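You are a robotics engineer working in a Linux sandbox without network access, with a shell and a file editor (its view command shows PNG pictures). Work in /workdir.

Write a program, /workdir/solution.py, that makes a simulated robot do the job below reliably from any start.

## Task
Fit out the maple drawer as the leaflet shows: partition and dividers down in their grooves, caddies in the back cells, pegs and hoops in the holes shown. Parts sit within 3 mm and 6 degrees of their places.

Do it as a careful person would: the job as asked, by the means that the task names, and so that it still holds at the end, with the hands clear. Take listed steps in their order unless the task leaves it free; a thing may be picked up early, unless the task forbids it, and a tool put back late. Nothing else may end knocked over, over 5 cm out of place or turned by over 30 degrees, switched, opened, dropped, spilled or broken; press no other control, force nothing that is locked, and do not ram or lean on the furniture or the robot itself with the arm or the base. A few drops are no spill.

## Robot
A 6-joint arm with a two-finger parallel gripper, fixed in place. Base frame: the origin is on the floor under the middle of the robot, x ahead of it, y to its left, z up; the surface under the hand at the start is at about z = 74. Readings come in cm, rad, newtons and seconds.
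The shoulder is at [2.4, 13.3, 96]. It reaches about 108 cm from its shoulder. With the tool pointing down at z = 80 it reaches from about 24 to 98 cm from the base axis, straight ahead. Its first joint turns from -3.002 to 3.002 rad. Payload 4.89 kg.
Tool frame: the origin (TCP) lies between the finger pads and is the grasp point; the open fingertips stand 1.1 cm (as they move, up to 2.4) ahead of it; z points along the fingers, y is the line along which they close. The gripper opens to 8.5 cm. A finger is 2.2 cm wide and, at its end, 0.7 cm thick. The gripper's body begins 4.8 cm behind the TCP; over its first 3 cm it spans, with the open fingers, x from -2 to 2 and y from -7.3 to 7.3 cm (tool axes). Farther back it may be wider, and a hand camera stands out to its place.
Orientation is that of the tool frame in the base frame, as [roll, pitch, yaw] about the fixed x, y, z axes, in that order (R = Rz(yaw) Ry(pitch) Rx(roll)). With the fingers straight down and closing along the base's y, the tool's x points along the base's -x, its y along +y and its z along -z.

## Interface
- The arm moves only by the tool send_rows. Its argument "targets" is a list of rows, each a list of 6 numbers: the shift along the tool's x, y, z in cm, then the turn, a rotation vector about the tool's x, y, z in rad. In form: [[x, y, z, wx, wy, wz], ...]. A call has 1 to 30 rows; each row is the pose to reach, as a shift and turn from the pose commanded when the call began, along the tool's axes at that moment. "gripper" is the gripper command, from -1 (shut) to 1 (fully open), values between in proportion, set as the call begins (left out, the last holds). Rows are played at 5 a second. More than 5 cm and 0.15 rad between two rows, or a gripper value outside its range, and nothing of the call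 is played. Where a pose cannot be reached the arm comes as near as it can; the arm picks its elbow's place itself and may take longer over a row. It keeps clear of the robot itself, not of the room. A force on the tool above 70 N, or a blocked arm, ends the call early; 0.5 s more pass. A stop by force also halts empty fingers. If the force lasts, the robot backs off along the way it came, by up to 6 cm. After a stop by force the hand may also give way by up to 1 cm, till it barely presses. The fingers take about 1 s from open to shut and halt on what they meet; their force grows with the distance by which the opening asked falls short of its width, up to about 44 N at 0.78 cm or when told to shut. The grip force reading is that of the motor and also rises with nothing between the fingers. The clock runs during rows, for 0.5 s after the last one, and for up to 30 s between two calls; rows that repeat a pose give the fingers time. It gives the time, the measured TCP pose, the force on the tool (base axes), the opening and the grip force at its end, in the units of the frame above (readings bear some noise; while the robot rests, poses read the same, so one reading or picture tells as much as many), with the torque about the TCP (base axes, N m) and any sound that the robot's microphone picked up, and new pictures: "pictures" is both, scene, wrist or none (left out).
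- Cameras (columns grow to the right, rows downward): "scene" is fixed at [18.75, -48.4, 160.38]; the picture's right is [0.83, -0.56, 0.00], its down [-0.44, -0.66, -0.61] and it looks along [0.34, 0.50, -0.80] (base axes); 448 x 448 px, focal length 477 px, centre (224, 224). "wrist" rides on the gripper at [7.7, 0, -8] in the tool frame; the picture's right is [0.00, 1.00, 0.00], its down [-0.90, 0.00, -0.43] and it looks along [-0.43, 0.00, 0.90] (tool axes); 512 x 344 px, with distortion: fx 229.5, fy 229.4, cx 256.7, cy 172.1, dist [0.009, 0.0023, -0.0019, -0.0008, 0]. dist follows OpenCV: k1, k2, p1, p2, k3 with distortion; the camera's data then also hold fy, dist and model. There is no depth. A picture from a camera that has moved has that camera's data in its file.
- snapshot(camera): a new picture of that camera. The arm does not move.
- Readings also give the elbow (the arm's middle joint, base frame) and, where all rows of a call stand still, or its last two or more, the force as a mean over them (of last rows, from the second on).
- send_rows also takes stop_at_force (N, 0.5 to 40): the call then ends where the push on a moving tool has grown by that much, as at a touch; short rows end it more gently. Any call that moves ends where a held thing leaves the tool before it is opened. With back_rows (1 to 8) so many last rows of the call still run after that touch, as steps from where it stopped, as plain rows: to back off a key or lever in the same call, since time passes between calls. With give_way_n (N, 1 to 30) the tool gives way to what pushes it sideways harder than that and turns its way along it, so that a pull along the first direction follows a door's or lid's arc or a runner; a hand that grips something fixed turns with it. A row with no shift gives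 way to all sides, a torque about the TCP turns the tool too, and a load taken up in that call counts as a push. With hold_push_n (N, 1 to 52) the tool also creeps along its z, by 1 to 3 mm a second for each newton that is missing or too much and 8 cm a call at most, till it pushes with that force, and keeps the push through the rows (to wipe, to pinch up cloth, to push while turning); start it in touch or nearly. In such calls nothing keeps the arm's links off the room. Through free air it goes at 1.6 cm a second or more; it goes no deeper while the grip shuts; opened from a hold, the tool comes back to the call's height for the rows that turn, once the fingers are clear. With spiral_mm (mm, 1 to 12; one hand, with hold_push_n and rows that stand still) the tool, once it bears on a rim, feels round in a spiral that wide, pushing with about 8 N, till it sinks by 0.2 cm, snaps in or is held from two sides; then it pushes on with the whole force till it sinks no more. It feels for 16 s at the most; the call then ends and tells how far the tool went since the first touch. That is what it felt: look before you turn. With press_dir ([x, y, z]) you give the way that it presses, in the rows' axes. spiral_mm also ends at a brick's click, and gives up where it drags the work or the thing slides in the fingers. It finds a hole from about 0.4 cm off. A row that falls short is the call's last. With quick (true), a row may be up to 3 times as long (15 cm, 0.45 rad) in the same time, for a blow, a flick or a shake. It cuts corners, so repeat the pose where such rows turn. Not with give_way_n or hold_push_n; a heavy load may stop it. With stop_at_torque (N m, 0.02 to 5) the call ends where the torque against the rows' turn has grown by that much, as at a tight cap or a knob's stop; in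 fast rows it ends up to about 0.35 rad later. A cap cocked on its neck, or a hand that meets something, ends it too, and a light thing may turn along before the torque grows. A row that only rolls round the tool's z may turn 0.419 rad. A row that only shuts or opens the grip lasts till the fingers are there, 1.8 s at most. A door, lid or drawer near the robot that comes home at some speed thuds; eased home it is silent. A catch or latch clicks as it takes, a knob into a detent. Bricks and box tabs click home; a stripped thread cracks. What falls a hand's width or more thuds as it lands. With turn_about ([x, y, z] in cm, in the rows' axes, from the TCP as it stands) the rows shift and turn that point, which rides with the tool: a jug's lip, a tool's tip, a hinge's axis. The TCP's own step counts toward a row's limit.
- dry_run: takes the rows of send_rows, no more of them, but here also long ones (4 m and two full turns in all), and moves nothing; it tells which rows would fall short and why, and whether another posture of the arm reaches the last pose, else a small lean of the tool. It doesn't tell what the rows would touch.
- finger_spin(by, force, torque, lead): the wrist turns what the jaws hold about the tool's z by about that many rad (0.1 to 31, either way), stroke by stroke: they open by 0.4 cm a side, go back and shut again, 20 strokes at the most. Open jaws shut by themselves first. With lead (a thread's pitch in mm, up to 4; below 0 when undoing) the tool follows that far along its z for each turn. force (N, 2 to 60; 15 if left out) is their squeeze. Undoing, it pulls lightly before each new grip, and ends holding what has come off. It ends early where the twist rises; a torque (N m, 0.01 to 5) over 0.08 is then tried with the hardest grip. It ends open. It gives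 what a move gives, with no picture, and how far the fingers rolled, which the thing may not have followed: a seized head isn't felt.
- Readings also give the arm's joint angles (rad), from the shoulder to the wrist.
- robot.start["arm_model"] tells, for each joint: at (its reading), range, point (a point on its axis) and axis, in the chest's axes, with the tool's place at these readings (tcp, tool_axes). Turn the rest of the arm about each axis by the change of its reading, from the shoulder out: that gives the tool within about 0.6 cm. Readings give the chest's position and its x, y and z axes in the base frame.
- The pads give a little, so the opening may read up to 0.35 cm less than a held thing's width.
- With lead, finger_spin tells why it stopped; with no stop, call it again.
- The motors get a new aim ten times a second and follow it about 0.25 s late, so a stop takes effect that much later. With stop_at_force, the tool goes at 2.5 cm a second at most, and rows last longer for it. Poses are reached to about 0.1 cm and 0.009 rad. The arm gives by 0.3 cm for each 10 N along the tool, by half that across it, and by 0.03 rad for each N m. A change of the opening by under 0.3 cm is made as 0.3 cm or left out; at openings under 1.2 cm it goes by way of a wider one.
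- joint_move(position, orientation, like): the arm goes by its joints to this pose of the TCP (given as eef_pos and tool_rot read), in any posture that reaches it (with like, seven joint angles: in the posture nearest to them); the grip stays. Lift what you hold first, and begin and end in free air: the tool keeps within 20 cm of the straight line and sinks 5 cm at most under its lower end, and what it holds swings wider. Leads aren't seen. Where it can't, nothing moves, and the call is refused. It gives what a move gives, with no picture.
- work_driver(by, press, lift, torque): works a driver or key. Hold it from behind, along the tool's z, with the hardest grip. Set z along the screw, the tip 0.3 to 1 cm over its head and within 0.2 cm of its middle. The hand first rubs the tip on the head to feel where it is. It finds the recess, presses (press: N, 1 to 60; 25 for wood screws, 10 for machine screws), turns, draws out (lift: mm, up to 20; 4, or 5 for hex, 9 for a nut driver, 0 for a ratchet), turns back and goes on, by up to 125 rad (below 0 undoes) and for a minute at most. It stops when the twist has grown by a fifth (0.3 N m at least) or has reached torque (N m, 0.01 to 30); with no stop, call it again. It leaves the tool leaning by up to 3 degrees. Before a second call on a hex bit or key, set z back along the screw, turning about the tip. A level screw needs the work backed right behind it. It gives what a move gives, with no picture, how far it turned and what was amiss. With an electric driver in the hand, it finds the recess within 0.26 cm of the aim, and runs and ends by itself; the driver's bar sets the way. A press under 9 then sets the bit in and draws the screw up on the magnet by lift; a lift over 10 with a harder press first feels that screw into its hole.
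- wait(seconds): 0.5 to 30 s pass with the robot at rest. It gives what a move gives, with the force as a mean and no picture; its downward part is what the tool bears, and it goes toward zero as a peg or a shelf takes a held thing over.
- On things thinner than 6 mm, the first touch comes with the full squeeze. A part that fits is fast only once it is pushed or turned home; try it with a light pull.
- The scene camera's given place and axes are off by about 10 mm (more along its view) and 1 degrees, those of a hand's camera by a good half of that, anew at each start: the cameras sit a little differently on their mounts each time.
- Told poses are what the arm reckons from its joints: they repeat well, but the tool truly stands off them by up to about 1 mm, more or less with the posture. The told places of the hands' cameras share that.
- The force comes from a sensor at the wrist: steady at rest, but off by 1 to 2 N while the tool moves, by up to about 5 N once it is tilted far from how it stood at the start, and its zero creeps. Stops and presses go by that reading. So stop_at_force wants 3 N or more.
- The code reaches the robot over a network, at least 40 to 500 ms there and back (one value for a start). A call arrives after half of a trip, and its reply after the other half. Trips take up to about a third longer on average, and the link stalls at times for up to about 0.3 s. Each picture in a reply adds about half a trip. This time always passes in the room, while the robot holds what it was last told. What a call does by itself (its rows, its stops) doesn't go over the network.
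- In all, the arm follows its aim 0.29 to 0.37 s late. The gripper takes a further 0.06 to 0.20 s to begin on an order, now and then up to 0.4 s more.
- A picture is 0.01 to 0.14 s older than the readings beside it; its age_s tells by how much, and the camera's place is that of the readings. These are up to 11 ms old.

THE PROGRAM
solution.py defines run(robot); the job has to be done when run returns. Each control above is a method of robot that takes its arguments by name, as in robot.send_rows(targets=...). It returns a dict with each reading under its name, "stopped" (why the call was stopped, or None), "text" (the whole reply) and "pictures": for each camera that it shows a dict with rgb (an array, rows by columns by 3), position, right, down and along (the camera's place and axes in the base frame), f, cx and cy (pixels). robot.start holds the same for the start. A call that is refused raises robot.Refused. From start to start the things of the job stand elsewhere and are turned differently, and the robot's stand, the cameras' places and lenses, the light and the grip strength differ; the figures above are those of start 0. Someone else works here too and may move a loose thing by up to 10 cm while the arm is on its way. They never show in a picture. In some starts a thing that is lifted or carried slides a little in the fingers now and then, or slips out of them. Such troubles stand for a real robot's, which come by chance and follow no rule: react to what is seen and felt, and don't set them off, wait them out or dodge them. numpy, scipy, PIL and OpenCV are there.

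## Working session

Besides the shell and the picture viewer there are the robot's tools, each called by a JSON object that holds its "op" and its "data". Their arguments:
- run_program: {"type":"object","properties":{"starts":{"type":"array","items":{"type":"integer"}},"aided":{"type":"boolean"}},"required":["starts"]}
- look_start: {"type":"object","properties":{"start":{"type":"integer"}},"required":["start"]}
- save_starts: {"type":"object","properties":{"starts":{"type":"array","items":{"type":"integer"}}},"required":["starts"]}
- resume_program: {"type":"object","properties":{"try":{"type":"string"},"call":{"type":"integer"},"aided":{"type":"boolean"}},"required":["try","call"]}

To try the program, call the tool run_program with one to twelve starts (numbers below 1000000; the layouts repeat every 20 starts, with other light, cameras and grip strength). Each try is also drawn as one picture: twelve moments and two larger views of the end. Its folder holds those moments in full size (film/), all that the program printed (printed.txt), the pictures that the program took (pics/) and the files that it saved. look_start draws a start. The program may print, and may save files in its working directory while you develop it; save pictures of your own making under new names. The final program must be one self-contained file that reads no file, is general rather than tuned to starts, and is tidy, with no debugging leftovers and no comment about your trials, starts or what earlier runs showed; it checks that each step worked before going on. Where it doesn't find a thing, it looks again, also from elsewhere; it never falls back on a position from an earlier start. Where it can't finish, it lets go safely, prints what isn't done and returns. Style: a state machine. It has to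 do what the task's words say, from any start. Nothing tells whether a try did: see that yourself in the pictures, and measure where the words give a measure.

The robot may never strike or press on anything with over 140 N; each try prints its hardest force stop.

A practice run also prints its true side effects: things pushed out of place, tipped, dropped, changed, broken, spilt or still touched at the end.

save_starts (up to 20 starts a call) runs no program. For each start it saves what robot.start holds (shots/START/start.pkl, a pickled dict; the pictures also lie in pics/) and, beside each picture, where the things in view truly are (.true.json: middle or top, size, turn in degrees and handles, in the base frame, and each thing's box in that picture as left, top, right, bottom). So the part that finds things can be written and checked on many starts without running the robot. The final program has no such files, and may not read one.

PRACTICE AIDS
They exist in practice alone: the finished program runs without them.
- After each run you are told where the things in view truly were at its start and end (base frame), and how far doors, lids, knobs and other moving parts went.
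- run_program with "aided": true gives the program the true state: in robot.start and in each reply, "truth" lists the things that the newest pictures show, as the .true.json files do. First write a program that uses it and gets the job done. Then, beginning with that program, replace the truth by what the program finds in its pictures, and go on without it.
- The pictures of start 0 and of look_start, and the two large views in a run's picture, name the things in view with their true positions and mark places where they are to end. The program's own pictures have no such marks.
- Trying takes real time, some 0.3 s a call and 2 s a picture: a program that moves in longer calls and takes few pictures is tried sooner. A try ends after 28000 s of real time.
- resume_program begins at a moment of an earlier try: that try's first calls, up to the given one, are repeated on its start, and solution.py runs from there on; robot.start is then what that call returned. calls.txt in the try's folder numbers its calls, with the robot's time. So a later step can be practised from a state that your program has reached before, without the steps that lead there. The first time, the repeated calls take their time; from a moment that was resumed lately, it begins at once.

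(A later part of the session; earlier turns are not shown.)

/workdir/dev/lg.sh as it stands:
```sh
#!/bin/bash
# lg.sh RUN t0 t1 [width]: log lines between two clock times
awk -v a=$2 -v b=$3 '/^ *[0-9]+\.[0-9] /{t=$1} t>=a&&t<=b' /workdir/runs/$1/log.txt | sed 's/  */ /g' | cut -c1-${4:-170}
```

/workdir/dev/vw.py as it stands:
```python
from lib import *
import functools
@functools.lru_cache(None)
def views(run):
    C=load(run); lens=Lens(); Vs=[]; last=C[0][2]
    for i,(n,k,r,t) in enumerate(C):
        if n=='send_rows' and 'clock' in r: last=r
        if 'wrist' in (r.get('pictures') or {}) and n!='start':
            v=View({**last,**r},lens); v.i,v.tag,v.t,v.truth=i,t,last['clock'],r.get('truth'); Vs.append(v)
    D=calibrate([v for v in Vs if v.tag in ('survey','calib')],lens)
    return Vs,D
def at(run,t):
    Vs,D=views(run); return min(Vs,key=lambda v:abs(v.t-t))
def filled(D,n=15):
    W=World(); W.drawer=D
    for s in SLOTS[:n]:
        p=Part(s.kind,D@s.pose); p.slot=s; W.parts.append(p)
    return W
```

```bash
cd /workdir; cat src/g_world.py
```

```text
# ------------------------------------------------------------------------------ the parts and their places

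Grip = collections.namedtuple("Grip", "tool width cost")
Slot = collections.namedtuple("Slot", "kind pose name")
X, Y, Z = np.eye(3)
BOTH_WAYS = [Frame(), level(0, 0, 0, np.pi)]
WIRE = 0.6


def grips(point, closing, width, depths, swings, shifts=(0.0,), approach=-Z, cost=0.0):
    """Tool poses in a part's frame: the fingertips pass the point by a depth, swung about the closing line."""
    found = []
    for depth, swing, shift, side in itertools.product(depths, mirrored(*swings) + [0], shifts, (1, -1)):
        y, z = side * closing, turn(swing * closing) @ approach
        x = cross(y, z)
        place = point + shift * cross(y, approach) + (depth - tip_reach(width)) * z
        found.append(Grip(Frame(place, np.c_[x, y, z]), width,
                          cost + abs(swing) + 1.5 * (depths[0] - depth) + 0.3 * abs(shift - shifts[0])))
    return found


def board_grips(thickness, shift):
    return grips([0, 0, -1.0], Y, thickness, (1.4, 0.5), (0.35, 0.7), (shift, -2.2, 2.2, -6.8, 6.8))


def board_rescues(shape):
    """Grips for a fallen board: across its height from either face, and by its faces at any edge."""
    (length, thickness, height), found = np.round(shape.size, 1), []
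    shifts = [0, *mirrored(2.2, 6.8, length / 2 - 2)]
    for side in (-1, 1):
        found += grips(shape.middle + side * (0.4 - thickness / 2) * -Y, Z, height, (0.25, 0.05, -0.15, -0.35),
                       (0.2, 0.35, 0.5), shifts, -side * Y, 1.0)
        found += grips(shape.middle + side * (height / 2 - 1) * Z, Y, thickness, (1.4, 0.5), (0.35, 0.7, 1.0),
                       shifts, -side * Z, 1.0)
        found += grips(shape.middle + side * (length / 2 - 1) * X, Y, thickness, (1.4,), (0.35, 0.7),
                       mirrored(1.2), -side * X, 1.0)
    return found


def hoop_grips(rolls):
    return [grip for roll in rolls for grip in grips([0, 0, 0], turn(roll * X) @ Y, 1.43, (1.35, 0.6), (0.3, 0.6),
                                                     approach=turn(roll * X) @ -Z, cost=abs(roll))]


def body_grips(point, closing, width, depths, approaches, shifts=(0.0,)):
    return [grip for approach in approaches
            for grip in grips(point, closing, width, depths, (0.25, 0.5), shifts, approach, 1.0)]


class Kind:
    """A sort of thing.

    colour: its mean and spread beside the table's; rise: how high over the table it rests as supplied;
    holds: grips for putting it in; rescues: further grips for a fallen one; turns: the ways round it fits;
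    lies: the ways it can be laid down; entry: how far over its goal it meets its place;
    play: the yaw that its place allows; wobble: its roll in the fingers.
    """

    def __init__(self, shape, colour, rise=0.0, holds=(), rescues=(), turns=BOTH_WAYS, lies=QUARTER_TURNS[1:3],
                 entry=6.1, play=0.0035, wobble=0.001):
        self.shape, self.colour, self.turns, self.lies = shape, colour, turns, lies
        self.entry, self.play, self.wobble = entry, play, wobble
        self.stances = [(np.eye(3), rise)] + [(QUARTER_TURNS[3], 0.06)] * (shape is PEG)
        self.grips = sorted(holds, key=lambda grip: grip.cost)
        self.all_grips = sorted([*holds, *rescues], key=lambda grip: grip.cost)
        self.sames = turns if shape is PEG else [Frame()]

    def squared(self, pose):
        """A round thing that leans is taken to be turned about its own z so that its y is level."""
        if self.shape is not PEG or abs(pose.R[2, 2]) > 0.99:
            return pose
        return pose @ level(0, 0, 0, np.arctan2(-pose.R[2, 1], -pose.R[2, 0]))

    def rested(self, pose):
        """The nearest pose in which the thing rests."""
        pose = self.squared(pose)
        axes, rise = max(self.stances, key=lambda stance: stance[0][2] @ pose.R[2])
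        x, y, _ = pose(self.shape.middle)
        return level(x, y, TABLE_Z + rise, Frame(R=pose.R @ axes.T).yaw) @ self.shape.lying(axes)


PARTITIONS = Kind(PARTITION, ((0.43, -0.16, -0.7), (0.07, 0.12, 0.45)), 0.8, board_grips(1.2, 0),
                  board_rescues(PARTITION), [Frame()])
LONGS = Kind(LONG_DIVIDER, ((0.36, -0.16, -0.1), (0.08, 0.09, 0.45)), 0.8, board_grips(0.8, 0),
             board_rescues(LONG_DIVIDER))
CROSSES = Kind(CROSS_DIVIDER, ((0.58, -0.31, -0.42), (0.08, 0.11, 0.4)), 0.8, board_grips(0.8, 1.3),
               board_rescues(CROSS_DIVIDER))
CADDIES = Kind(CADDY, ((0.14, 0.1, -0.6), (0.055, 0.06, 0.55)), 0.0,
               grips([0, 0, -0.9], Y, 1.2, (1.1, 0.5), (0.3, 0.6, 0.85))
               + grips([0, 0, -0.9], X, 3.4, (0.9, 0.5), (0.3, 0.6, 0.85), cost=2.0),
               body_grips([0, 0, -0.9], Y, 1.2, (0.9, 0), (X, -X))
               + body_grips([0, 0, -1.9], X, 4.7, (1.0, 0.5), (Y, -Y))
               + body_grips([0, 0, -5.5], X, 5.26, (0.5, -0.7), (Z, Y, -Y))
               + body_grips([0, 0, -5.5], Y, 7.26, (0.3, -0.6), (Z, X, -X))
               + [grip for side in (-1, 1) for point, closing, width, approach, shifts in (
                   ([0, 3.5 * side, -5.5], X, 5.26, Y, [0]), ([0, 3.5 * side, -5.5], Z, 3.8, Y, [0]),
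                   ([2.5 * side, 0, -5.5], Z, 3.8, X, mirrored(1.9)))
                  for grip in body_grips(point, closing, width, (1.5, 0.7), [-side * approach], shifts)],
               lies=QUARTER_TURNS[:5], play=0.02)
HOOPS = Kind(HOOP, ((0.19, 0.1, -0.43), (0.045, 0.055, 0.33)), 0.6,
             hoop_grips((0, -0.3, 0.3, -0.6, 0.6, -0.9, 0.9))
             + [grip for side in (-1, 1) for grip in grips([6.45 * side, 0, -2.6], X, WIRE, (0.7, 0.3, 0.05, -0.2),
                                                           (0.4, 0.7, 0.85, 0.95, 1.05, 1.15), cost=3.0)],
             hoop_grips(mirrored(1.2, 1.57, 1.9, 2.3, 2.7, 3.1))
             + [grip for side, z in itertools.product((-6.45, 6.45), (-3, -5.4))
                for grip in body_grips([side, 0, z], X, WIRE, (1.0, 0.5), (Y, -Y))]
             + [grip for x in (-4.2, 4.2) for grip in body_grips([x, 0, 0], Z, WIRE, (1.0, 0.5), (Y, -Y))],
             entry=0.9, play=0.007, wobble=0.01)
PEGS = Kind(PEG, ((0.44, -0.17, -0.62), (0.08, 0.1, 0.35)), 0.0,
            grips([0, 0, -1.3], Y, 1.97, (0.8,), (0.25, 0.5))
            + grips([0, 0, -2.0], Y, 1.97, (0.6, 0.35, 0.15), (0.5, 0.8, 0.95, 1.1, 1.25), cost=0.5)
            + grips([0, 0, -1.0], Y, 1.97, (0.5, 0.2), (0.25, 0.5), cost=2.5),
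            body_grips([0, 0, -3.5], Y, 1.97, (0.8, 0.45), [X], (0, *mirrored(1.5, 2.7)))
            + body_grips([0, 0, -5.5], Y, 1.97, (0.8,), [Z])
            + [grip for skew, roll in itertools.product((0, *mirrored(0.11, 0.22)), (0, 0.13))
               for grip in grips(PEG.middle, turn(roll * Z) @ turn(skew * X) @ Z, 7.25, (0.7, 0.45), (),
                                 (0, *mirrored(0.3, 0.6)), turn(roll * Z) @ X, 3.0 + 5 * abs(skew))],
            [level(0, 0, 0, yaw) for yaw in np.arange(24) * np.pi / 12], QUARTER_TURNS[::3], entry=0.9, play=1.0)
FIXTURES = [Kind(LEAFLET, ((0.19, 0.06, 0.3), (0.06, 0.06, 0.28))),
            Kind(HOOP_BOARD, ((0.23, -0.14, 0.38), (0.04, 0.05, 0.2)))]
BOARDS = [PARTITIONS, LONGS, CROSSES]

# The leaflet's steps in their order, in the drawer's frame.
SLOTS = ([Slot(PARTITIONS, level(0, 9.645, 5.0), "partition")]
         + [Slot(LONGS, level(0, y, 4.6), "long divider") for y in (16.5, 22.905)]
         + [Slot(CROSSES, level(x, 19.73, 4.6, np.pi / 2), "cross divider") for x in (4.4, -4.4)]
         + [Slot(CADDIES, level(8.65, y, 6.4, np.pi / 2), "caddy") for y in (13.17, 19.7, 26.17)]
         + [Slot(HOOPS, level(x, 0, 7.25, np.pi / 2), "hoop") for x in (10, 6, 2)]
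         + [Slot(PEGS, level(x, y, 6.6), "peg") for x in (-2, -10) for y in (6.45, -2.15)])
# Flat tops of the drawer's walls.
RIMS = [level(0, -9.7, RIM), level(0, 29.8, RIM), level(13.26, 10, RIM, np.pi / 2)]
STOCK = collections.Counter(FIXTURES + [slot.kind for slot in SLOTS])


class Part:
    """A thing that has been found. One that lies askew keeps its pictures, as one alone does not place it."""

    def __init__(self, kind, pose, views=()):
        self.kind, self.shape, self.pose, self.views, self.slot = kind, kind.shape, pose, list(views), None

    @property
    def askew(self):
        return bool(self.views)

    @property
    def middle(self):
        return self.pose(self.shape.middle)


# ------------------------------------------------------------------------------ what is known of the table

SEEN = 0.48
# The least edge support and colour share for a thing to be worth another look, and to count as found.
# The second pair is for fallen things, whose faces may be lit differently.
LIKELY, PLAIN = [(0.36, 0.5), (0.55, -0.3)], [(SEEN, 0.05), (0.66, -0.25)]
RESTING = np.array([0.5, 0.5, 0.03, 0.003, 0.003, 0.1])
ASKEW = np.array([0.5, 0.5, 0.5, 0.1, 0.1, 0.1])
SEATED = np.array([0.2, 0.06, 0.1, 0.002, 0.002, 0.003])
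# Ways a part can slip in the fingers: how much less likely that is than a slide downward, its spread along the
# tool's x and z and about its y, and the shifts, slides and swings to start from.
SLIPS = [(0.0, (0.005, 0.15, 0.003), [0], np.arange(0.3, 2.5, 0.2), [0]),
         (0.03, (0.1, 0.02, 0.003), (-0.6, -0.3, 0.3, 0.6), [0], [0]),
         (0.08, (0.3, 0.4, 0.05), [0], np.arange(-0.5, 2.1, 0.5), np.arange(-0.4, 0.41, 0.1))]


def along(axes, spread):
    """A spread of shifts and turns, given along other axes."""
    return np.sqrt(np.reshape(spread, (2, 3)) ** 2 @ axes ** 2).ravel()


def nearest(poses, pose):
    """The one of the poses that is most like a given one."""
    return max(poses, key=lambda other: np.sum(other.R * pose.R) - 0.1 * norm(other.p - pose.p))


class Obstacles:
    """The table and the things on it."""

    def __init__(self, things, floor=TABLE_Z):
        self.solid, self.floor = solid_of(things), floor
        self.skin = np.concatenate([pose(shape.skin) for shape, pose in things] + [np.zeros((1, 3))])

    def gap(self, shape, pose):
        """About how far a shape at this pose stays from everything."""
        points, skin = pose(shape.skin), pose.local(self.skin)
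        skin = skin[(np.abs(skin - shape.middle) < shape.size / 2 + 1.5).all(1)]
        low = points[points[:, 2] < TABLE_Z + 11]
        near = self.solid.near(pose(shape.middle), norm(shape.size) / 2)
        return min(shape.solid.distance(skin).min(initial=9), near.distance(low).min(initial=9),
                   points[:, 2].min() - self.floor)

    @staticmethod
    def cells(points):
        return tuple(np.clip(points[:, :2] + 100.5, 0, 259).astype(int).T)

    def heights(self):
        heights = np.full((260, 260), TABLE_Z, np.float32)
        np.maximum.at(heights, self.cells(self.skin), self.skin[:, 2])
        return ndimage.maximum_filter(heights, 5)

    def rise(self, points):
        """How far these points have to go up to be over everything."""
        return (self.heights[self.cells(points)] - points[:, 2]).max()


class World:
    """The things found so far.

    lost: places where missing things may be, the latest last; berths: where the boards and hoops stood at first.
    Since a part was last put down, failures: the places and widths of the grips tried on fallen parts;
    blocked: the poses that the tool did not get to for something in its way, or has pushed from.
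    """

    def __init__(self):
        self.lens, self.drawer, self.table, self.rack = Lens(), None, None, None
        self.parts, self.lost, self.berths, self.failures, self.blocked = [], [], [], [], []

    def things(self, without=None):
        things = [(DRAWER, self.drawer), (RACK, self.rack)]
        things += [(part.shape, part.pose) for part in self.parts if part is not without]
        return [(shape, pose) for shape, pose in things if pose]

    def screen(self, without=None):
        return solid_of(self.things(without))

    def missing(self, kind):
        return STOCK[kind] - sum(part.kind is kind for part in self.parts)

    def empty_slots(self):
        return [slot for slot in SLOTS if all(part.slot is not slot for part in self.parts)]

    def next_slot(self, part):
        return part.slot or next(slot for slot in self.empty_slots() if slot.kind is part.kind)

    def in_drawer(self, part):
        return (np.abs(self.drawer.local(part.middle) - DRAWER.middle) < DRAWER.size / 2)[:2].all()

    def without(self, parts):
        other = copy.copy(self)
        other.parts = [part for part in self.parts if part not in parts]
        return other

    def goals(self, slot):
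        return [self.drawer @ slot.pose @ way for way in slot.kind.turns]

    def seated(self, pose, slot):
        """Whether a pose is that of a slot."""
        goal = nearest(self.goals(slot), pose)
        if slot.kind is PEGS:
            return norm(pose(PEG.middle) - goal(PEG.middle)) < 0.55 and pose.R[2, 2] > 0.996
        return norm(pose.p - goal.p) < 0.35 and norm(goal.step_to(pose)[3:]) < 0.08

    def seat(self, part, slot):
        part.slot, part.pose, part.views = slot, nearest(self.goals(slot), part.pose), []

    def forget(self, part):
        self.parts.remove(part)
        self.suspect(part.middle)

    def suspect(self, point):
        self.lost = [other for other in self.lost if norm((other - point)[:2]) > 8] + [point]

    def track_drawer(self, views):
        """Follow the drawer, and the parts in it; False if the pictures show that it is not where it was."""
        screen = solid_of(self.things()[1:])
        pose = fit_edges(views, DRAWER, self.drawer, [0.5, 0.5, 0, 0, 0, 0.03], (6, 3, 2), screen)
        matches = [match_holes(view, pose, 0.25) for view in views]
        hits, by_holes = edge_hits(views, DRAWER, pose, screen), sum(len(match.holes) for match in matches) >= 8
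        log("   drawer edges", self.drawer.step_to(pose)[[0, 1, 5]] * [1, 1, 1000], "sup %.2f n %d" % (edge_support(views, DRAWER, pose, screen), len(hits)), [len(m.holes) for m in matches], pose.step_to(fit_holes(matches, pose))[[0, 1, 5]] * [1, 1, 1000] if by_holes else "")  #dev
        if len(hits) > 40 and hits.mean() < (0.4 if by_holes or len(views) == 1 else 0.62):
            return False
        if by_holes or len(hits) > 40:
            self.move_drawer(fit_holes(matches, pose) if by_holes else pose)
        return True

    def move_drawer(self, pose):
        for part in self.parts:
            if part.slot:
                part.pose = pose @ self.drawer.inverse() @ part.pose
        self.drawer = pose

    def find_drawer(self, views):
        pose = best_drawer(views, [pose for view in views for pose, _ in grid_guesses(view)])
        if pose:
            self.move_drawer(pose)
        return bool(pose) and self.track_drawer(views)

    def track(self, part, views, earlier=(), least=0.42):
        """Follow a part in new pictures, with the help of earlier ones; False if they show that it has gone."""
        screen = self.screen(part)
        spread = ASKEW if part.askew else along(part.pose.R, RESTING)
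        both = [*(part.views or earlier), *views]
        pose = fit_edges(both, part.shape, part.pose, spread, (7, 4, 2), screen)
        hits, colour = edge_hits(views, part.shape, pose, screen), colour_share(views, part.kind, pose, screen)
        log("   track", nm(part), "sup %.2f col %.2f n %d" % (hits.sum() / max(len(hits), 1), colour, len(hits)), "step", pose.p - part.pose.p, "%.3f" % norm(part.pose.step_to(pose)[3:]), "err", terr(part, pose))  #dev
        if len(hits) < 35:
            return True
        if part.kind is PEGS: log("     pin", "%.1f %.1f" % (pin_votes(both, pose, screen), pin_votes(both, pose @ PEG.turned(HALF_TURNS[2]), screen)))  #dev
        if hits.mean() + 0.1 * colour < least or part.kind is PEGS and reversed_peg(both, pose, screen):
            return False
        part.pose = part.kind.squared(pose)
        if part.askew:
            part.views = (part.views + views)[-6:]
            self.brought_to_rest(part)
        return True

    def fit_seated(self, part, slot, views):
        return fit_edges(views, part.shape, nearest(self.goals(slot), part.pose), SEATED, (5, 3, 2), self.screen(part))

    def sits(self, part, slot, views):
        """Whether the pictures show a part in a slot. Several of them also tell whether it is all the way down."""
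        screen, pose = self.screen(part), self.fit_seated(part, slot, views)
        support, colour = edge_support(views, part.shape, pose, screen), colour_share(views, part.kind, pose, screen)
        log("   sits", nm(part), "sup %.2f col %.2f" % (support, colour), (self.drawer @ slot.pose).local(pose.p))  #dev
        if len(views) > 1:
            other = fit_edges(views, part.shape, pose.raised(0.5), ASKEW, (5, 3, 2), screen)
            log("     or", "sup %.2f" % edge_support(views, part.shape, other, screen), pose.step_to(other))  #dev
            if not self.seated(other, slot) and edge_support(views, part.shape, other, screen) > support + 0.15:
                return False
        if part.kind is PEGS and reversed_peg(views, pose, screen):
            return False
        if part.kind in (HOOPS, PEGS):
            return support > 0.33 and support + 0.2 * colour > 0.42
        if len(views) > 1:
            return support > 0.33 and colour > -0.5
        return support > (0.62 if part.kind in BOARDS else 0.33) and colour > -0.85

    def in_sight(self, part, views):
        return len(edge_hits(views, part.shape, part.pose, self.screen(part))) > 60

    def confirm(self, part, views):
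        if not self.in_sight(part, views):
            return True
        return self.sits(part, part.slot, views) if part.slot else self.track(part, views)

    def update(self, views, around=None, lenient=False):
        """Check what the pictures should show and look for what is missing; only around a point if one is given.

        Fallen things are looked for only near where they went missing, since other things may look like them.
        """
        if not self.track_drawer(views):
            self.find_drawer(views)
        near = [part for part in self.parts
                if around is None or part.shape.solid.distance(part.pose.local(around))[0] < 20]
        for part in [part for part in near if not self.confirm(part, views)]:
            self.forget(part)
        for kind in (3 if around is None else 2) * list(STOCK):
            if self.missing(kind):
                self.find(kind, views, around, False)
            self.find_rack()
        for point, kind in itertools.product(self.lost[-4:] if around is None else [around], STOCK):
            if self.missing(kind) and kind not in FIXTURES and self.lost:
                self.find(kind, views, point, True, lenient)
        for slot in self.empty_slots():
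            part = Part(slot.kind, self.goals(slot)[0])
            if self.missing(slot.kind) and self.in_sight(part, views) and self.sits(part, slot, views):
                self.seat(part, slot)
                self.parts.append(part)

    def find_rack(self):
        """The rack is told by the five boards that stand in it."""
        boards = [part for part in self.parts if part.kind in BOARDS and not part.slot]
        if not self.rack and len(boards) == 5:
            yaw = np.angle(np.sum([np.exp(2j * part.pose.yaw) for part in boards])) / 2
            self.rack = level(*np.mean([part.middle[:2] for part in boards], 0), TABLE_Z, yaw)
            self.berths += [(part.shape, self.rack @ level(0, 4.2 * round(self.rack.local(part.middle)[1] / 4.2), 0.8))
                            for part in boards]

    def supported(self, part):
        """Whether a part is over the table and rests on it or on other things."""
        return self.table.holds(part.middle) and abs(Obstacles(self.things()).gap(part.shape, part.pose)) < 0.9

    def find(self, kind, views, around, askew, lenient=False):
        """Add the missing things of a kind that the pictures show, the plainest first; if lenient, likely ones too."""
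        search = Search([Clues(view, self.things(), askew and self.table) for view in views], kind, askew)
        poses = search.candidates(self.table.cloud(around, np.inf if kind in FIXTURES else 112, 16 if askew else 10))
        poses += [self.goals(slot)[0] for slot in self.empty_slots() if askew and slot.kind is kind]
        found = list(filter(None, (self.polished(search, views, pose) for pose in poses)))
        while found and self.missing(kind):
            screen = self.screen()
            found = [part for part in found if np.mean(screen.distance(part.pose(kind.shape.probes[0])) < 0) < 0.15
                     and (kind in FIXTURES or self.supported(part))]
            merits = np.reshape([search.merits(part.pose, screen) for part in found], (-1, 2))
            log("  find", nm(Part(kind, None)), askew, *["%.2f,%.2f/%.1f" % (*m, norm(terr(p, p.pose))) + "*" * int(p.askew) for m, p in sorted(zip(merits, found), key=lambda e: -e[0] @ [1, .4])[:4]])  #dev
            likely, plain = (merits @ [1, 0.4] * (merits[:, None] > least[:1 + askew]).all(2).any(1)
                             for least in (LIKELY, LIKELY if lenient else PLAIN))
            if not plain.any():
                if askew and likely.any():
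                    self.suspect(found[likely.argmax()].middle)
                return
            part = found.pop(plain.argmax())
            slots = [slot for slot in self.empty_slots() if slot.kind is kind and self.seated(part.pose, slot)]
            if slots:
                self.seat(part, slots[0])
            self.parts.append(part)

    def polished(self, search, views, pose):
        """A guess as a part, fitted to the edges and turned the right way round."""
        kind, shape, screen = search.kind, search.shape, self.screen()

        def fitted(start, spread, reaches=(3, 2)):
            return fit_edges(views, shape, start, spread, reaches, screen)

        def evidence(other):
            sunk = max(TABLE_Z - 0.25 - other(shape.skin)[:, 2].min(), 0)
            return (edge_hits(views, shape, other, screen) - 0.4 - 0.1 * sunk).sum() + 2 * other.R[2, 2]

        pose = fitted(pose, ASKEW if search.fallen else along(pose.R, RESTING))
        if edge_support(views, shape, pose, screen) < 0.7 * SEEN:
            return None
        pose = max((fitted(pose @ shape.turned(axes), ASKEW) for axes in HALF_TURNS),
                   key=lambda other: evidence(other) + (kind is PEGS and 20 * pin_votes(views, other, screen)))
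        for _ in range(3 * search.fallen):
            steps = RANDOM.normal(size=(4, 6)) * np.r_[0.4, 0.4, 0.4, 0.7 / shape.radii]
            starts = [(pose @ shape.turned(turn(step[3:]))).shifted(step[:3]) for step in steps]
            pose = max([pose] + [fitted(start, 2 * ASKEW, (7, 4, 3, 2)) for start in starts], key=evidence)
        if kind is PARTITIONS and pose.R[2, 2] < 0:
            pose = pose @ shape.turned(HALF_TURNS[2])
        part = self.brought_to_rest(Part(kind, kind.squared(pose), views))
        unexpected = part.askew and not search.fallen and kind not in FIXTURES
        return None if unexpected and edge_support(views, shape, pose, screen) < 0.62 else part

    def brought_to_rest(self, part):
        """Take a part that seems askew to rest as usual, if its pictures bear that out nearly as well."""
        screen, pose = self.screen(part), part.kind.rested(part.pose)
        pose = fit_edges(part.views, part.shape, pose, along(pose.R, RESTING), (3, 2), screen)
        loose, resting = (edge_support(part.views, part.shape, other, screen) for other in (part.pose, pose))
        if resting > loose - 0.1:
            part.pose, part.views = pose, []
        return part

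    def track_swivel(self, part, view):
        """Follow a hoop that may have turned about the wire or the sleeve that the fingers hold."""
        pads, screen = part.pose.local(view.tool(2 * Z)), self.screen(part)
        line, axis, _ = min(HOOP.rods, key=lambda rod: norm(rod[0] - pads).min())
        swivel, spread = 0.05 * np.r_[cross(line[0], axis), axis], [0.1] * 3 + [0.01] * 3

        def fitted(sag):
            pose = fit_edges([view], HOOP, part.pose @ hinged(line[0], sag * axis), spread, (5, 3, 2), screen, swivel)
            return (edge_hits([view], HOOP, pose, screen) - 0.25).sum() - 8 * abs(sag), pose

        merit, pose = max(map(fitted, np.arange(-20, 21) * 0.06), key=lambda fit: fit[0])
        log("   swivel", part.pose.step_to(pose)[3:], "%.0f" % merit, "err", terr(part, pose))  #dev
        if merit > 5:
            part.pose = pose

    def track_held(self, part, view, loose, shifted=False):
        """Follow a part in the fingers; False if it is not seen.

        It may always have slid down, sideways too if it is said to have shifted, and a loose one may also have swung.
        """
        if loose and part.kind is HOOPS:
            self.track_swivel(part, view)
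        hold, screen = view.tool.inverse() @ part.pose, self.screen(part)

        def fitted(shift, slide, swing, slack):
            start = (view.tool.nudged([shift, 0, 0, 0, swing, 0]) @ hold).raised(-slide)
            spread = along(hold.R, [slack[0], 0.15, slack[1], part.kind.wobble, slack[2], part.kind.wobble])
            pose = fit_edges([view], part.shape, start, spread, (5, 3, 2), screen)
            crosswise = edge_hits([view], part.shape, pose, screen, 0.7)
            merit = edge_support([view], part.shape, pose, screen) + (crosswise.sum() + 0.8) / (len(crosswise) + 2)
            return merit / 2, pose

        best = firm = fitted(0, 0, 0, (0.15, 0.15, 0.03) if loose else (0.02, 0.02, 0.003))
        notes = [best]  #dev
        for doubt, slack, *starts in SLIPS[:3 if loose else 2 if shifted else 1]:
            merit, pose = max((fitted(*start, slack) for start in itertools.product(*starts)), key=lambda fit: fit[0])
            notes.append((merit, pose))  #dev
            merit -= doubt + np.clip(0.16 * norm(pose(part.shape.foot) - firm[1](part.shape.foot)), 0.085, 0.24)
            if merit > best[0]:
                best = merit, pose
        log("   held", nm(part), *["%s%.2f %s" % ("*" * (p is best[1]), s, ((view.tool.inverse() @ p @ hold.inverse()).step_to(Frame()) * [-1, -1, -1, -1000, -1000, -1000])[[0, 1, 2, 4]]) for s, p in notes], "err", terr(part, best[1]))  #dev
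        self.notes = notes  #dev
        if best[0] > 0.27:
            part.pose = best[1]
        return best[0] > 0.27
```

```bash
cd /workdir; dev/lg.sh 028_start204 1030 1230 190 | grep -v "drawer edges\|track board\|track leaflet"
```

```text
1033.9 align peg [63.21 1.49 87.91] w 1.96
 held peg *0.66 [-0.11 -0.03 -0.11 -5.48] 0.65 [-0.21 -0.02 -0.02 0.57] 0.65 [-0.06 -0.02 -0.15 -0.54] 0.69 [-0.23 -0.02 -0.05 16.59] err [0. 0. 0.]
 off [-0.09 -0.09 -2.91] [5.49 8.71 3.17]
 held peg *0.59 [-0.03 0.01 -0.06 0.82] 0.50 [-0.14 0.01 -0.02 0.23] 0.41 [0.2 0.01 0.81 0.06] 0.58 [-0.01 0.01 -0.09 -0.61] err [0. 0. 0.]
 off [-0.02 -0. -0.06] [-1.47 -3.11 4.13]
1036.9 insert peg [63.13 1.39 84.99] w 1.96
 down -0.05 [0.07 0. ] [0.4 0.8 0.7] [-0.12, 0.0, 0.0] stopped in row 3: the force on the tool changed by
 sits peg sup 0.41 col -1.00 [ 0.03 0. -0. ]
1044.5 align peg [63.18 1.36 87.73] w 1.96
 held peg 0.24 [-0. 0.01 0. -0.1 ] 0.68 [-0.27 0.01 -0.04 0.8 ] *0.68 [-0.07 0.01 -0.17 -0.3 ] err [0. 0. 0.]
 off [-0.01 -0.01 -2.78] [ 0.62 -7.48 3.92]
 held peg *0.54 [-0. -0.01 -0. -0.01] 0.48 [-0.15 -0.02 -0.01 0.24] 0.44 [ 0.01 -0.01 0.07 -0.05] err [0. 0. 0.]
 off [-0.02 -0.02 -0.02] [-3.38 1.53 3.56]
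1047.2 insert peg [63.17 1.37 84.97] w 1.96
 down 0.79 [-0.02 -0.01] [-0.5 1.4 -0.3] [-0.1, -0.05, -0.01] stopped in row 9: the force on the tool changed by
 searched -0.26 [-0.04 -0.08] [-0.68 2.34 7.2 ] [0.21, -0.16, 0.03] 
 down -0.25 [-0.08 -0.08] [-0.3 0.7 1. ] [-0.07, 0.02, -0.01] stopped in row 2: the force on the tool changed by
 sits peg sup 0.20 col -0.87 [ 0.01 -0.02 0.01]
1072.4 carry peg [63.06 1.24 87.7 ] w 1.96
1093.8 set_aside peg [58.61 54.88 92.7 ] w 1.96
 held peg *0.65 [-0.25 0.06 -0.31 -1.54] 0.48 [-0.61 0.03 -0. 0.12] 0.32 [ 0.1 0.05 0.43 -0.14] 0.68 [-0.44 0.06 -0.22 33.8 ] err [0. 0. 0.]
 held peg *0.65 [-0. -0.02 -0.02 6.72] 0.69 [-0.03 -0.01 -0.03 0.96] 0.66 [-0. -0.02 -0. 0.32] 0.67 [-0.12 -0.02 0.05 25.62] err [0. 0. 0.]
 aside -0.04 [0. 0. 1.] [0.1 0.6 1. ] stopped in row 8: the force on the tool changed by
 track peg sup 0.86 col 0.46 n 284 step [-0.13 -0.07 0.02] 0.004 err [0. 0. 0.]
 pin 0.0 -4.0
1123.2 choose peg [63.41 54.06 99.55] w 2.85
1123.2 review peg [63.41 54.06 99.55] w 2.85
 sits partition sup 0.77 col 0.75 [-0.16 0.01 -0.09]
 or sup 0.77 [-0.01 -0. -0.01 0.01 -0. -0. ]
 sits long sup 0.88 col 0.42 [ 0. 0.05 -0.12]
 or sup 0.88 [ 0.02 0. -0.01 -0.02 0. -0. ]
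 sits long sup 0.83 col 0.70 [-0.06 0.05 -0.11]
 or sup 0.84 [-0.01 -0.01 -0.04 -0.14 -0. 0. ]
 sits cross sup 0.84 col 0.60 [-0. -0. -0.02]
 or sup 0.84 [ 0.01 -0.02 0.02 0.01 0.01 0.01]
 sits cross sup 0.81 col 0.53 [ 0.07 -0.05 -0.11]
 or sup 0.79 [ 0. 0. -0.01 -0.01 0. 0. ]
 sits caddy sup 0.48 col -0.15 [-0.01 -0.01 -0.1 ]
 or sup 0.51 [-0.11 -0.01 -0.12 -0.02 -0.02 0.04]
 sits caddy sup 0.52 col -0.19 [-0.16 -0.02 -0.08]
 or sup 0.52 [-0.02 -0.01 -0.07 -0.01 -0.01 0. ]
 sits caddy sup 0.53 col -0.07 [-0.05 0.04 -0.11]
 or sup 0.53 [ 0.05 0.02 -0.09 0. 0.02 -0. ]
 sits hoop sup 0.61 col 0.86 [-0.04 0. 0.04]
 or sup 0.59 [ 0.01 0.03 -0.03 -0.01 0. -0.01]
 sits hoop sup 0.64 col 0.87 [-0.02 -0. -0.01]
 or sup 0.66 [ 0. -0.02 -0.03 -0. 0. 0.01]
 sits hoop sup 0.54 col 0.73 [-0. 0.01 -0.01]
 or sup 0.54 [-0.04 0.05 0.06 -0.01 -0.01 0.01]
 sits peg sup 0.81 col 0.75 [-0.03 -0. 0.01]
 or sup 0.81 [ 0.03 -0.03 0.04 0.01 0.01 0. ]
 sits peg sup 0.82 col 0.71 [ 0. -0.02 -0.02]
 or sup 0.82 [-0.01 0.01 0.01 -0. -0. 0. ]
1140.8 choose peg [ 66.68 3.91 104.81] w 2.85
 chose 0
 chose 1 [ 63.96 -47.03 77.62] [-0. -0. 1.] True [58.91 54.95 77.63] [ 0. -0. 1.] True
1140.8 approach peg [ 66.68 3.91 104.81] w 2.85
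 plan cost 1.39 grip [0. 0. 0.25] lean 0.00 open 3.9699999999999998 roll 0.95
 track peg sup 0.86 col 0.89 n 94 step [-0.03 -0.01 -0. ] 0.000 err [0. 0. 0.]
 pin 0.0 -1.0
1148.4 grasp peg [ 63.88 -47.03 88.35] w 3.96
 at pick [-0. 0.06 0.01 1.58 0.92 -3.67] 
 track peg sup 0.86 col 0.69 n 90 step [-0.01 -0. -0.01] 0.001 err [0. 0. 0.]
 pin 0.0 -2.0
 closed 2.0 step [-0.01 0.06 0.02 0. 0. -0. ]
1155.4 carry peg [ 63.87 -47.03 81.77] w 2.0
1160.7 align peg [63.52 1.35 91.66] w 2.0
 held peg 0.61 [0.01 0.03 0.01 0.27] 0.73 [ 0.09 0.02 -0.01 -0.58] *0.74 [-0. 0.03 0.08 -0.39] err [0. 0. 0.]
 off [-0.02 -0.03 -6.4 ] [ 1.51 -1.99 3.89]
 held peg *0.60 [-0. 0.01 -0. 0.1 ] 0.60 [-0.06 0.01 0.01 0.56] 0.60 [-0. 0.01 0.04 -0.23] err [0. 0. 0.]
 off [ 0.07 -0.01 -0.05] [ 1.45 -2.09 3.47]
1163.8 insert peg [63.47 1.32 85.31] w 2.0
 down 0.80 [-0.01 0.02] [0.7 0.9 0. ] [-0.14, 0.12, 0.0] stopped in row 9: the force on the tool changed by
 searched -0.34 [-0.04 0.17] [0.2 1.08 7.52] [-0.23, 0.27, 0.0] 
 down -0.34 [-0.04 0.17] [-0.9 -3.6 12.2] [-0.24, 0.26, 0.01] 
 sits peg sup 0.53 col -0.88 [-0.01 0.07 -0. ]
1188.8 align peg [63.45 1.59 87.68] w 1.96
 held peg *0.67 [-0.09 -0.05 -0.1 -7.8 ] 0.64 [-0.2 -0.05 0. 0.3 ] 0.43 [-0. -0.06 -0.1 -0.34] 0.64 [ 0.05 -0.06 -0.25 -19.56] err [0. 0. 0.]
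 off [-0.01 -0.18 -2.6 ] [ -1.54 5.41 -10.19]
 held peg *0.57 [-0.01 0.02 -0.02 4.72] 0.48 [-0.12 0.02 0.01 0.51] 0.47 [ 0. 0.01 0.07 -0.33] 0.59 [-0.13 0.02 0.1 18.39] err [0. 0. 0.]
 off [ 0.02 -0.11 0.21] [-1.48 -2.29 15.88]
1191.7 insert peg [63.44 1.49 84.85] w 1.96
 down 0.75 [-0.01 0.09] [ 0.3 -0.1 0.1] [-0.16, 0.11, -0.01] stopped in row 8: the force on the tool changed by
 searched -0.34 [-0.04 -0.06] [ 0.91 -0.9 7.33] [-0.06, -0.01, -0.01] 
 down -0.34 [-0.03 -0.06] [ 3.8 1.9 11.3] [-0.03, 0.12, -0.03] 
 sits peg sup 0.68 col -0.51 [-0.13 -0.04 -0.05]
1214.5 centre peg [63.44 1.31 82.62] w 1.96
1214.5 release peg [63.44 1.31 82.62] w 1.96
 sits peg sup 0.80 col -0.21 [-0.05 -0.02 -0.05]
1218.7 choose peg [63.22 1.18 89.61] w 2.85
 chose 0
 chose 1 [58.91 54.95 77.63] [ 0. -0. 1.] True
1218.7 approach peg [63.22 1.18 89.61] w 2.85
 plan cost 0.02 grip [0. 0. 0.25] lean 0.00 open 3.9699999999999998 roll 0.36
 track peg sup 0.75 col 0.33 n 94 step [-0.02 0.02 -0. ] 0.000 err [0. 0. 0.]
 pin 0.0 -1.0
1224.3 grasp peg [58.49 54.87 88.05] w 3.96
 at pick [-0.44 -0.08 -0.19 2.84 -7.3 10.81] 
 track peg sup 0.80 col -0.01 n 90 step [ 0.02 -0.02 -0.01] 0.001 err [0. 0. 0.]
 pin 0.0 -2.0
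 closed 1.96 step [-0.46 -0.1 -0.18 0. -0.01 0.01]
```

```bash
cd /workdir/dev; cat v8.py; export OMP_NUM_THREADS=1 OPENBLAS_NUM_THREADS=1; python v8.py 028_start204 1042 1070 1186 1214; grep -n "def colour_share" -A22 ../src/*.py; cd ..; dev/lg.sh 028_start204 930 1034 190 | grep -v "drawer edges\|track board\|track leaflet"
```

```text
from vw import *
run=sys.argv[1]; ts=[float(t) for t in sys.argv[2:]]
Vs,D=views(run)
print([(round(v.t),v.tag[:2]) for v in Vs if min(ts)-5<v.t<max(ts)+5])
sheet([overlay(at(run,t),[],sc=1,text='%.0f %s'%(at(run,t).t,at(run,t).tag),gain=1.3) for t in ts],2)
[(1042, 'in'), (1044, 'al'), (1047, 'al'), (1070, 'in'), (1094, 'se'), (1097, 'se'), (1105, 'se'), (1110, 'se'), (1117, 'se'), (1123, 'se'), (1128, 're'), (1132, 're'), (1136, 're'), (1141, 're'), (1148, 'ap'), (1153, 'gr'), (1161, 'al'), (1164, 'al'), (1186, 'in'), (1189, 'al'), (1192, 'al'), (1214, 'in'), (1219, 're')]
../src/f_search.py:79:def colour_share(views, kind, pose, screen):
../src/f_search.py-80-    """From -1 to 1: how well the pictures have a kind's colour where a thing of that kind would be."""
../src/f_search.py-81-    points, votes = pose(kind.shape.probes[0]), []
../src/f_search.py-82-    for view in views:
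../src/f_search.py-83-        pixels = view.project(points)
../src/f_search.py-84-        seen = view.shows(pixels) & (screen.first_hit(view.camera.p, points) >= 1)
../src/f_search.py-85-        votes += list(likeness(view, kind.colour, pixels[seen & (view.camera.local(points)[:, 2] > 3)]))
../src/f_search.py-86-    return sum(votes) / max(len(votes), 1)
../src/f_search.py-87-
../src/f_search.py-88-
../src/f_search.py-89-def pin_votes(views, pose, screen):
../src/f_search.py-90-    """For and against a peg's steel pin being where this pose has it: a vote from each picture that should show it."""
../src/f_search.py-91-    screen, pin, votes = screen + PEG.solid.placed(pose), pose([0, 0, -7.15]), 0.0
../src/f_search.py-92-    patch = list(itertools.product(np.linspace(-0.4, 0.4, 5), repeat=2))
../src/f_search.py-93-    for view in views:
../src/f_search.py-94-        front = pin + 0.55 * unit(view.camera.p - pin)
../src/f_search.py-95-        pixels = view.project(front + patch @ view.camera.R.T[:2])
../src/f_search.py-96-        clear = view.shows(pixels).all() and screen.first_hit(view.camera.p, front[None])[0] >= 1
../src/f_search.py-97-        if clear and 3 < view.camera.local(pin)[2] < 45:
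../src/f_search.py-98-            votes += likeness(view, STEEL, pixels).max()
../src/f_search.py-99-    return votes
../src/f_search.py-100-
../src/f_search.py-101-
 930.2 choose hoop [75.68 -5.09 91.94] w 2.44
 chose 0
 chose 1 [ 67.22 -19.55 77.62] [0. 0. 1.] True [ 56.83 -32.62 77.62] [0. 0. 1.] True [ 99.4 -26.58 77.64] [-0. -0. 1.] True [ 63.96 -47.03 77.62] [-0. -0. 1.] True
 930.2 approach peg [75.68 -5.09 91.94] w 2.44
 plan cost 0.47 grip [0. 0. 0.25] lean 0.00 open 3.9699999999999998 roll -1.63
 track peg sup 0.68 col 0.91 n 94 step [-0.02 0.04 -0. ] 0.000 err [0. 0. 0.]
 pin 0.0 -1.0
 934.8 grasp peg [ 67.2 -19.54 88.19] w 3.92
 at pick [-0.01 0.09 0.01 0. 2.92 2.42] 
 track peg sup 0.67 col 0.73 n 89 step [0.01 0.04 0. ] 0.001 err [0. 0. 0.]
 pin 0.0 -2.0
 closed 1.96 step [-0.04 0.09 0.01 0. 0. 0. ]
 941.5 carry peg [ 67.24 -19.56 81.67] w 1.96
 945.3 align peg [71.46 1.37 91.6 ] w 1.96
 held peg 0.50 [-0.01 0.08 -0. -0.52] 0.60 [-0.12 0.08 0.01 0.4 ] *0.62 [-0. 0.07 -0.07 -0.06] err [0. 0. 0.]
 off [ 0.09 -0.08 -6.49] [ 3. 0.82 -1.09]
 held peg *0.57 [-0.01 -0.01 -0.01 -0.51] 0.55 [-0.1 -0.02 0.01 0.45] 0.57 [-0. -0.01 -0.03 -0.49] err [0. 0. 0.]
 off [-0.03 0.06 0.06] [ 2.51 0.93 -1.77]
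 948.4 insert peg [71.59 1.27 85.04] w 1.96
 down -0.05 [0.02 0. ] [-0.1 0.5 1. ] [-0.08, -0.01, 0.02] stopped in row 3: the force on the tool changed by
 953.5 centre peg [71.57 1.35 82.95] w 1.96
 953.5 release peg [71.57 1.35 82.95] w 1.96
 sits peg sup 0.80 col 0.68 [ 0.02 0.01 -0.03]
 957.4 choose peg [71.52 1.38 90.49] w 2.85
 chose 0
 chose 1 [ 56.83 -32.62 77.62] [0. 0. 1.] True [ 99.4 -26.58 77.64] [-0. -0. 1.] True [ 63.96 -47.03 77.62] [-0. -0. 1.] True
 957.4 approach peg [71.52 1.38 90.49] w 2.85
 plan cost 0.21 grip [0. 0. 0.25] lean 0.00 open 3.9699999999999998 roll -1.25
 track peg sup 0.86 col 0.93 n 94 step [ 0.02 0.02 -0. ] 0.001 err [0. 0. 0.]
 pin 0.0 -1.0
 962.4 approach peg [ 56.75 -32.57 88.24] w 3.96
 plan cost 0.06 grip [0. 0. 0.25] lean 0.00 open 3.9699999999999998 roll -0.72
 track peg sup 0.85 col 0.78 n 94 step [-0.01 -0.02 -0. ] 0.001 err [0. 0. 0.]
 pin 0.0 -1.0
 966.2 grasp peg [ 56.79 -32.58 88.23] w 3.96
 at pick [ 0.01 0.04 0.03 2.41 -3.41 2.24] 
 track peg sup 0.81 col 0.58 n 89 step [ 0.02 0.02 -0.02] 0.001 err [0. 0. 0.]
 pin 0.0 -2.0
 closed 2.0 step [ 0. 0.07 0.04 0. -0. 0. ]
 972.8 carry peg [ 56.83 -32.67 81.77] w 2.0
 977.0 align peg [71.53 -7.25 91.7 ] w 2.0
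 held peg *0.75 [-0. 0.01 -0. -0.69] 0.75 [ 0.05 0.01 -0.01 -0.81] 0.75 [ 0. 0.01 0.04 -0.68] err [0. 0. 0.]
 off [ 0.02 -0.01 -6.49] [1.59 2.94 1.81]
 held peg 0.60 [0.01 0.02 0.01 0.37] 0.69 [ 0.11 0.01 -0. -0.71] *0.71 [-0. 0.01 0.1 -0.1 ] err [0. 0. 0.]
 off [-0.07 0.01 0.13] [1.52 1.04 1.84]
 980.1 insert peg [71.58 -7.26 85.18] w 2.0
 down -0.13 [ 0.05 -0.01] [0.5 0.3 0.7] [-0.05, 0.05, 0.01] stopped in row 3: the force on the tool changed by
 985.2 centre peg [71.55 -7.25 83.08] w 2.0
 985.2 release peg [71.55 -7.25 83.08] w 2.0
 sits peg sup 0.83 col 0.74 [-0.01 -0.02 -0.03]
 989.0 choose peg [71.56 -7.2 90.58] w 2.96
 chose 0
 chose 1 [ 99.4 -26.58 77.64] [-0. -0. 1.] True [ 63.96 -47.03 77.62] [-0. -0. 1.] True
 989.0 approach peg [71.56 -7.2 90.58] w 2.96
 plan cost 1.79 grip [0.38 0. 0.2 ] lean 0.25 open 3.9699999999999998 roll -0.36
 track peg sup 0.82 col 0.69 n 90 step [ 0.03 0.05 -0. ] 0.001 err [0. 0. 0.]
 pin 0.0 -1.0
 994.1 grasp peg [ 97.39 -26.47 87.98] w 3.96
 at pick [ 0.03 -0.04 0.01 2.87 -2.66 1.43] 
 track peg sup 0.82 col 0.27 n 88 step [ 0.02 -0.01 0. ] 0.001 err [0. 0. 0.]
 pin 0.0 -2.0
 closed 1.96 step [ 0.01 -0.04 0.01 0. -0. 0. ]
1000.5 carry peg [ 99.08 -26.47 81.74] w 1.96
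1005.5 align peg [63.15 1.4 94.43] w 1.96
 held peg *0.60 [-0.01 -0.03 -0. -0.44] 0.45 [-0.1 -0.04 -0.03 0.6 ] 0.61 [-0.02 -0.03 0. -0.44] err [0. 0. 0.]
 off [ 0.04 -0.03 -9.3 ] [ 3.56 -2.33 1.89]
 held peg *0.60 [-0. 0.03 -0. 0.03] 0.52 [-0.13 0.02 -0.02 0.23] 0.50 [-0. 0.03 0.03 0.03] err [0. 0. 0.]
 off [-0.04 -0.03 0.04] [1.66 4.65 0.46]
1009.0 insert peg [63.23 1.39 85.08] w 1.96
 down 0.82 [ 0.07 -0. ] [-0.3 1.1 -0.1] [-0.15, -0.03, -0.02] stopped in row 8: the force on the tool changed by
 searched -0.22 [-0.02 0.09] [-0.53 1.22 7.47] [-0.29, 0.05, 0.01] 
 down -0.22 [0.01 0.1 ] [-0.3 0.7 0.6] [-0.08, -0.02, 0.0] stopped in row 2: the force on the tool changed by
 sits peg sup 0.32 col -1.00 [0.01 0.05 0.01]
1033.9 align peg [63.21 1.49 87.91] w 1.96
 held peg *0.66 [-0.11 -0.03 -0.11 -5.48] 0.65 [-0.21 -0.02 -0.02 0.57] 0.65 [-0.06 -0.02 -0.15 -0.54] 0.69 [-0.23 -0.02 -0.05 16.59] err [0. 0. 0.]
 off [-0.09 -0.09 -2.91] [5.49 8.71 3.17]
 held peg *0.59 [-0.03 0.01 -0.06 0.82] 0.50 [-0.14 0.01 -0.02 0.23] 0.41 [0.2 0.01 0.81 0.06] 0.58 [-0.01 0.01 -0.09 -0.61] err [0. 0. 0.]
 off [-0.02 -0. -0.06] [-1.47 -3.11 4.13]
```

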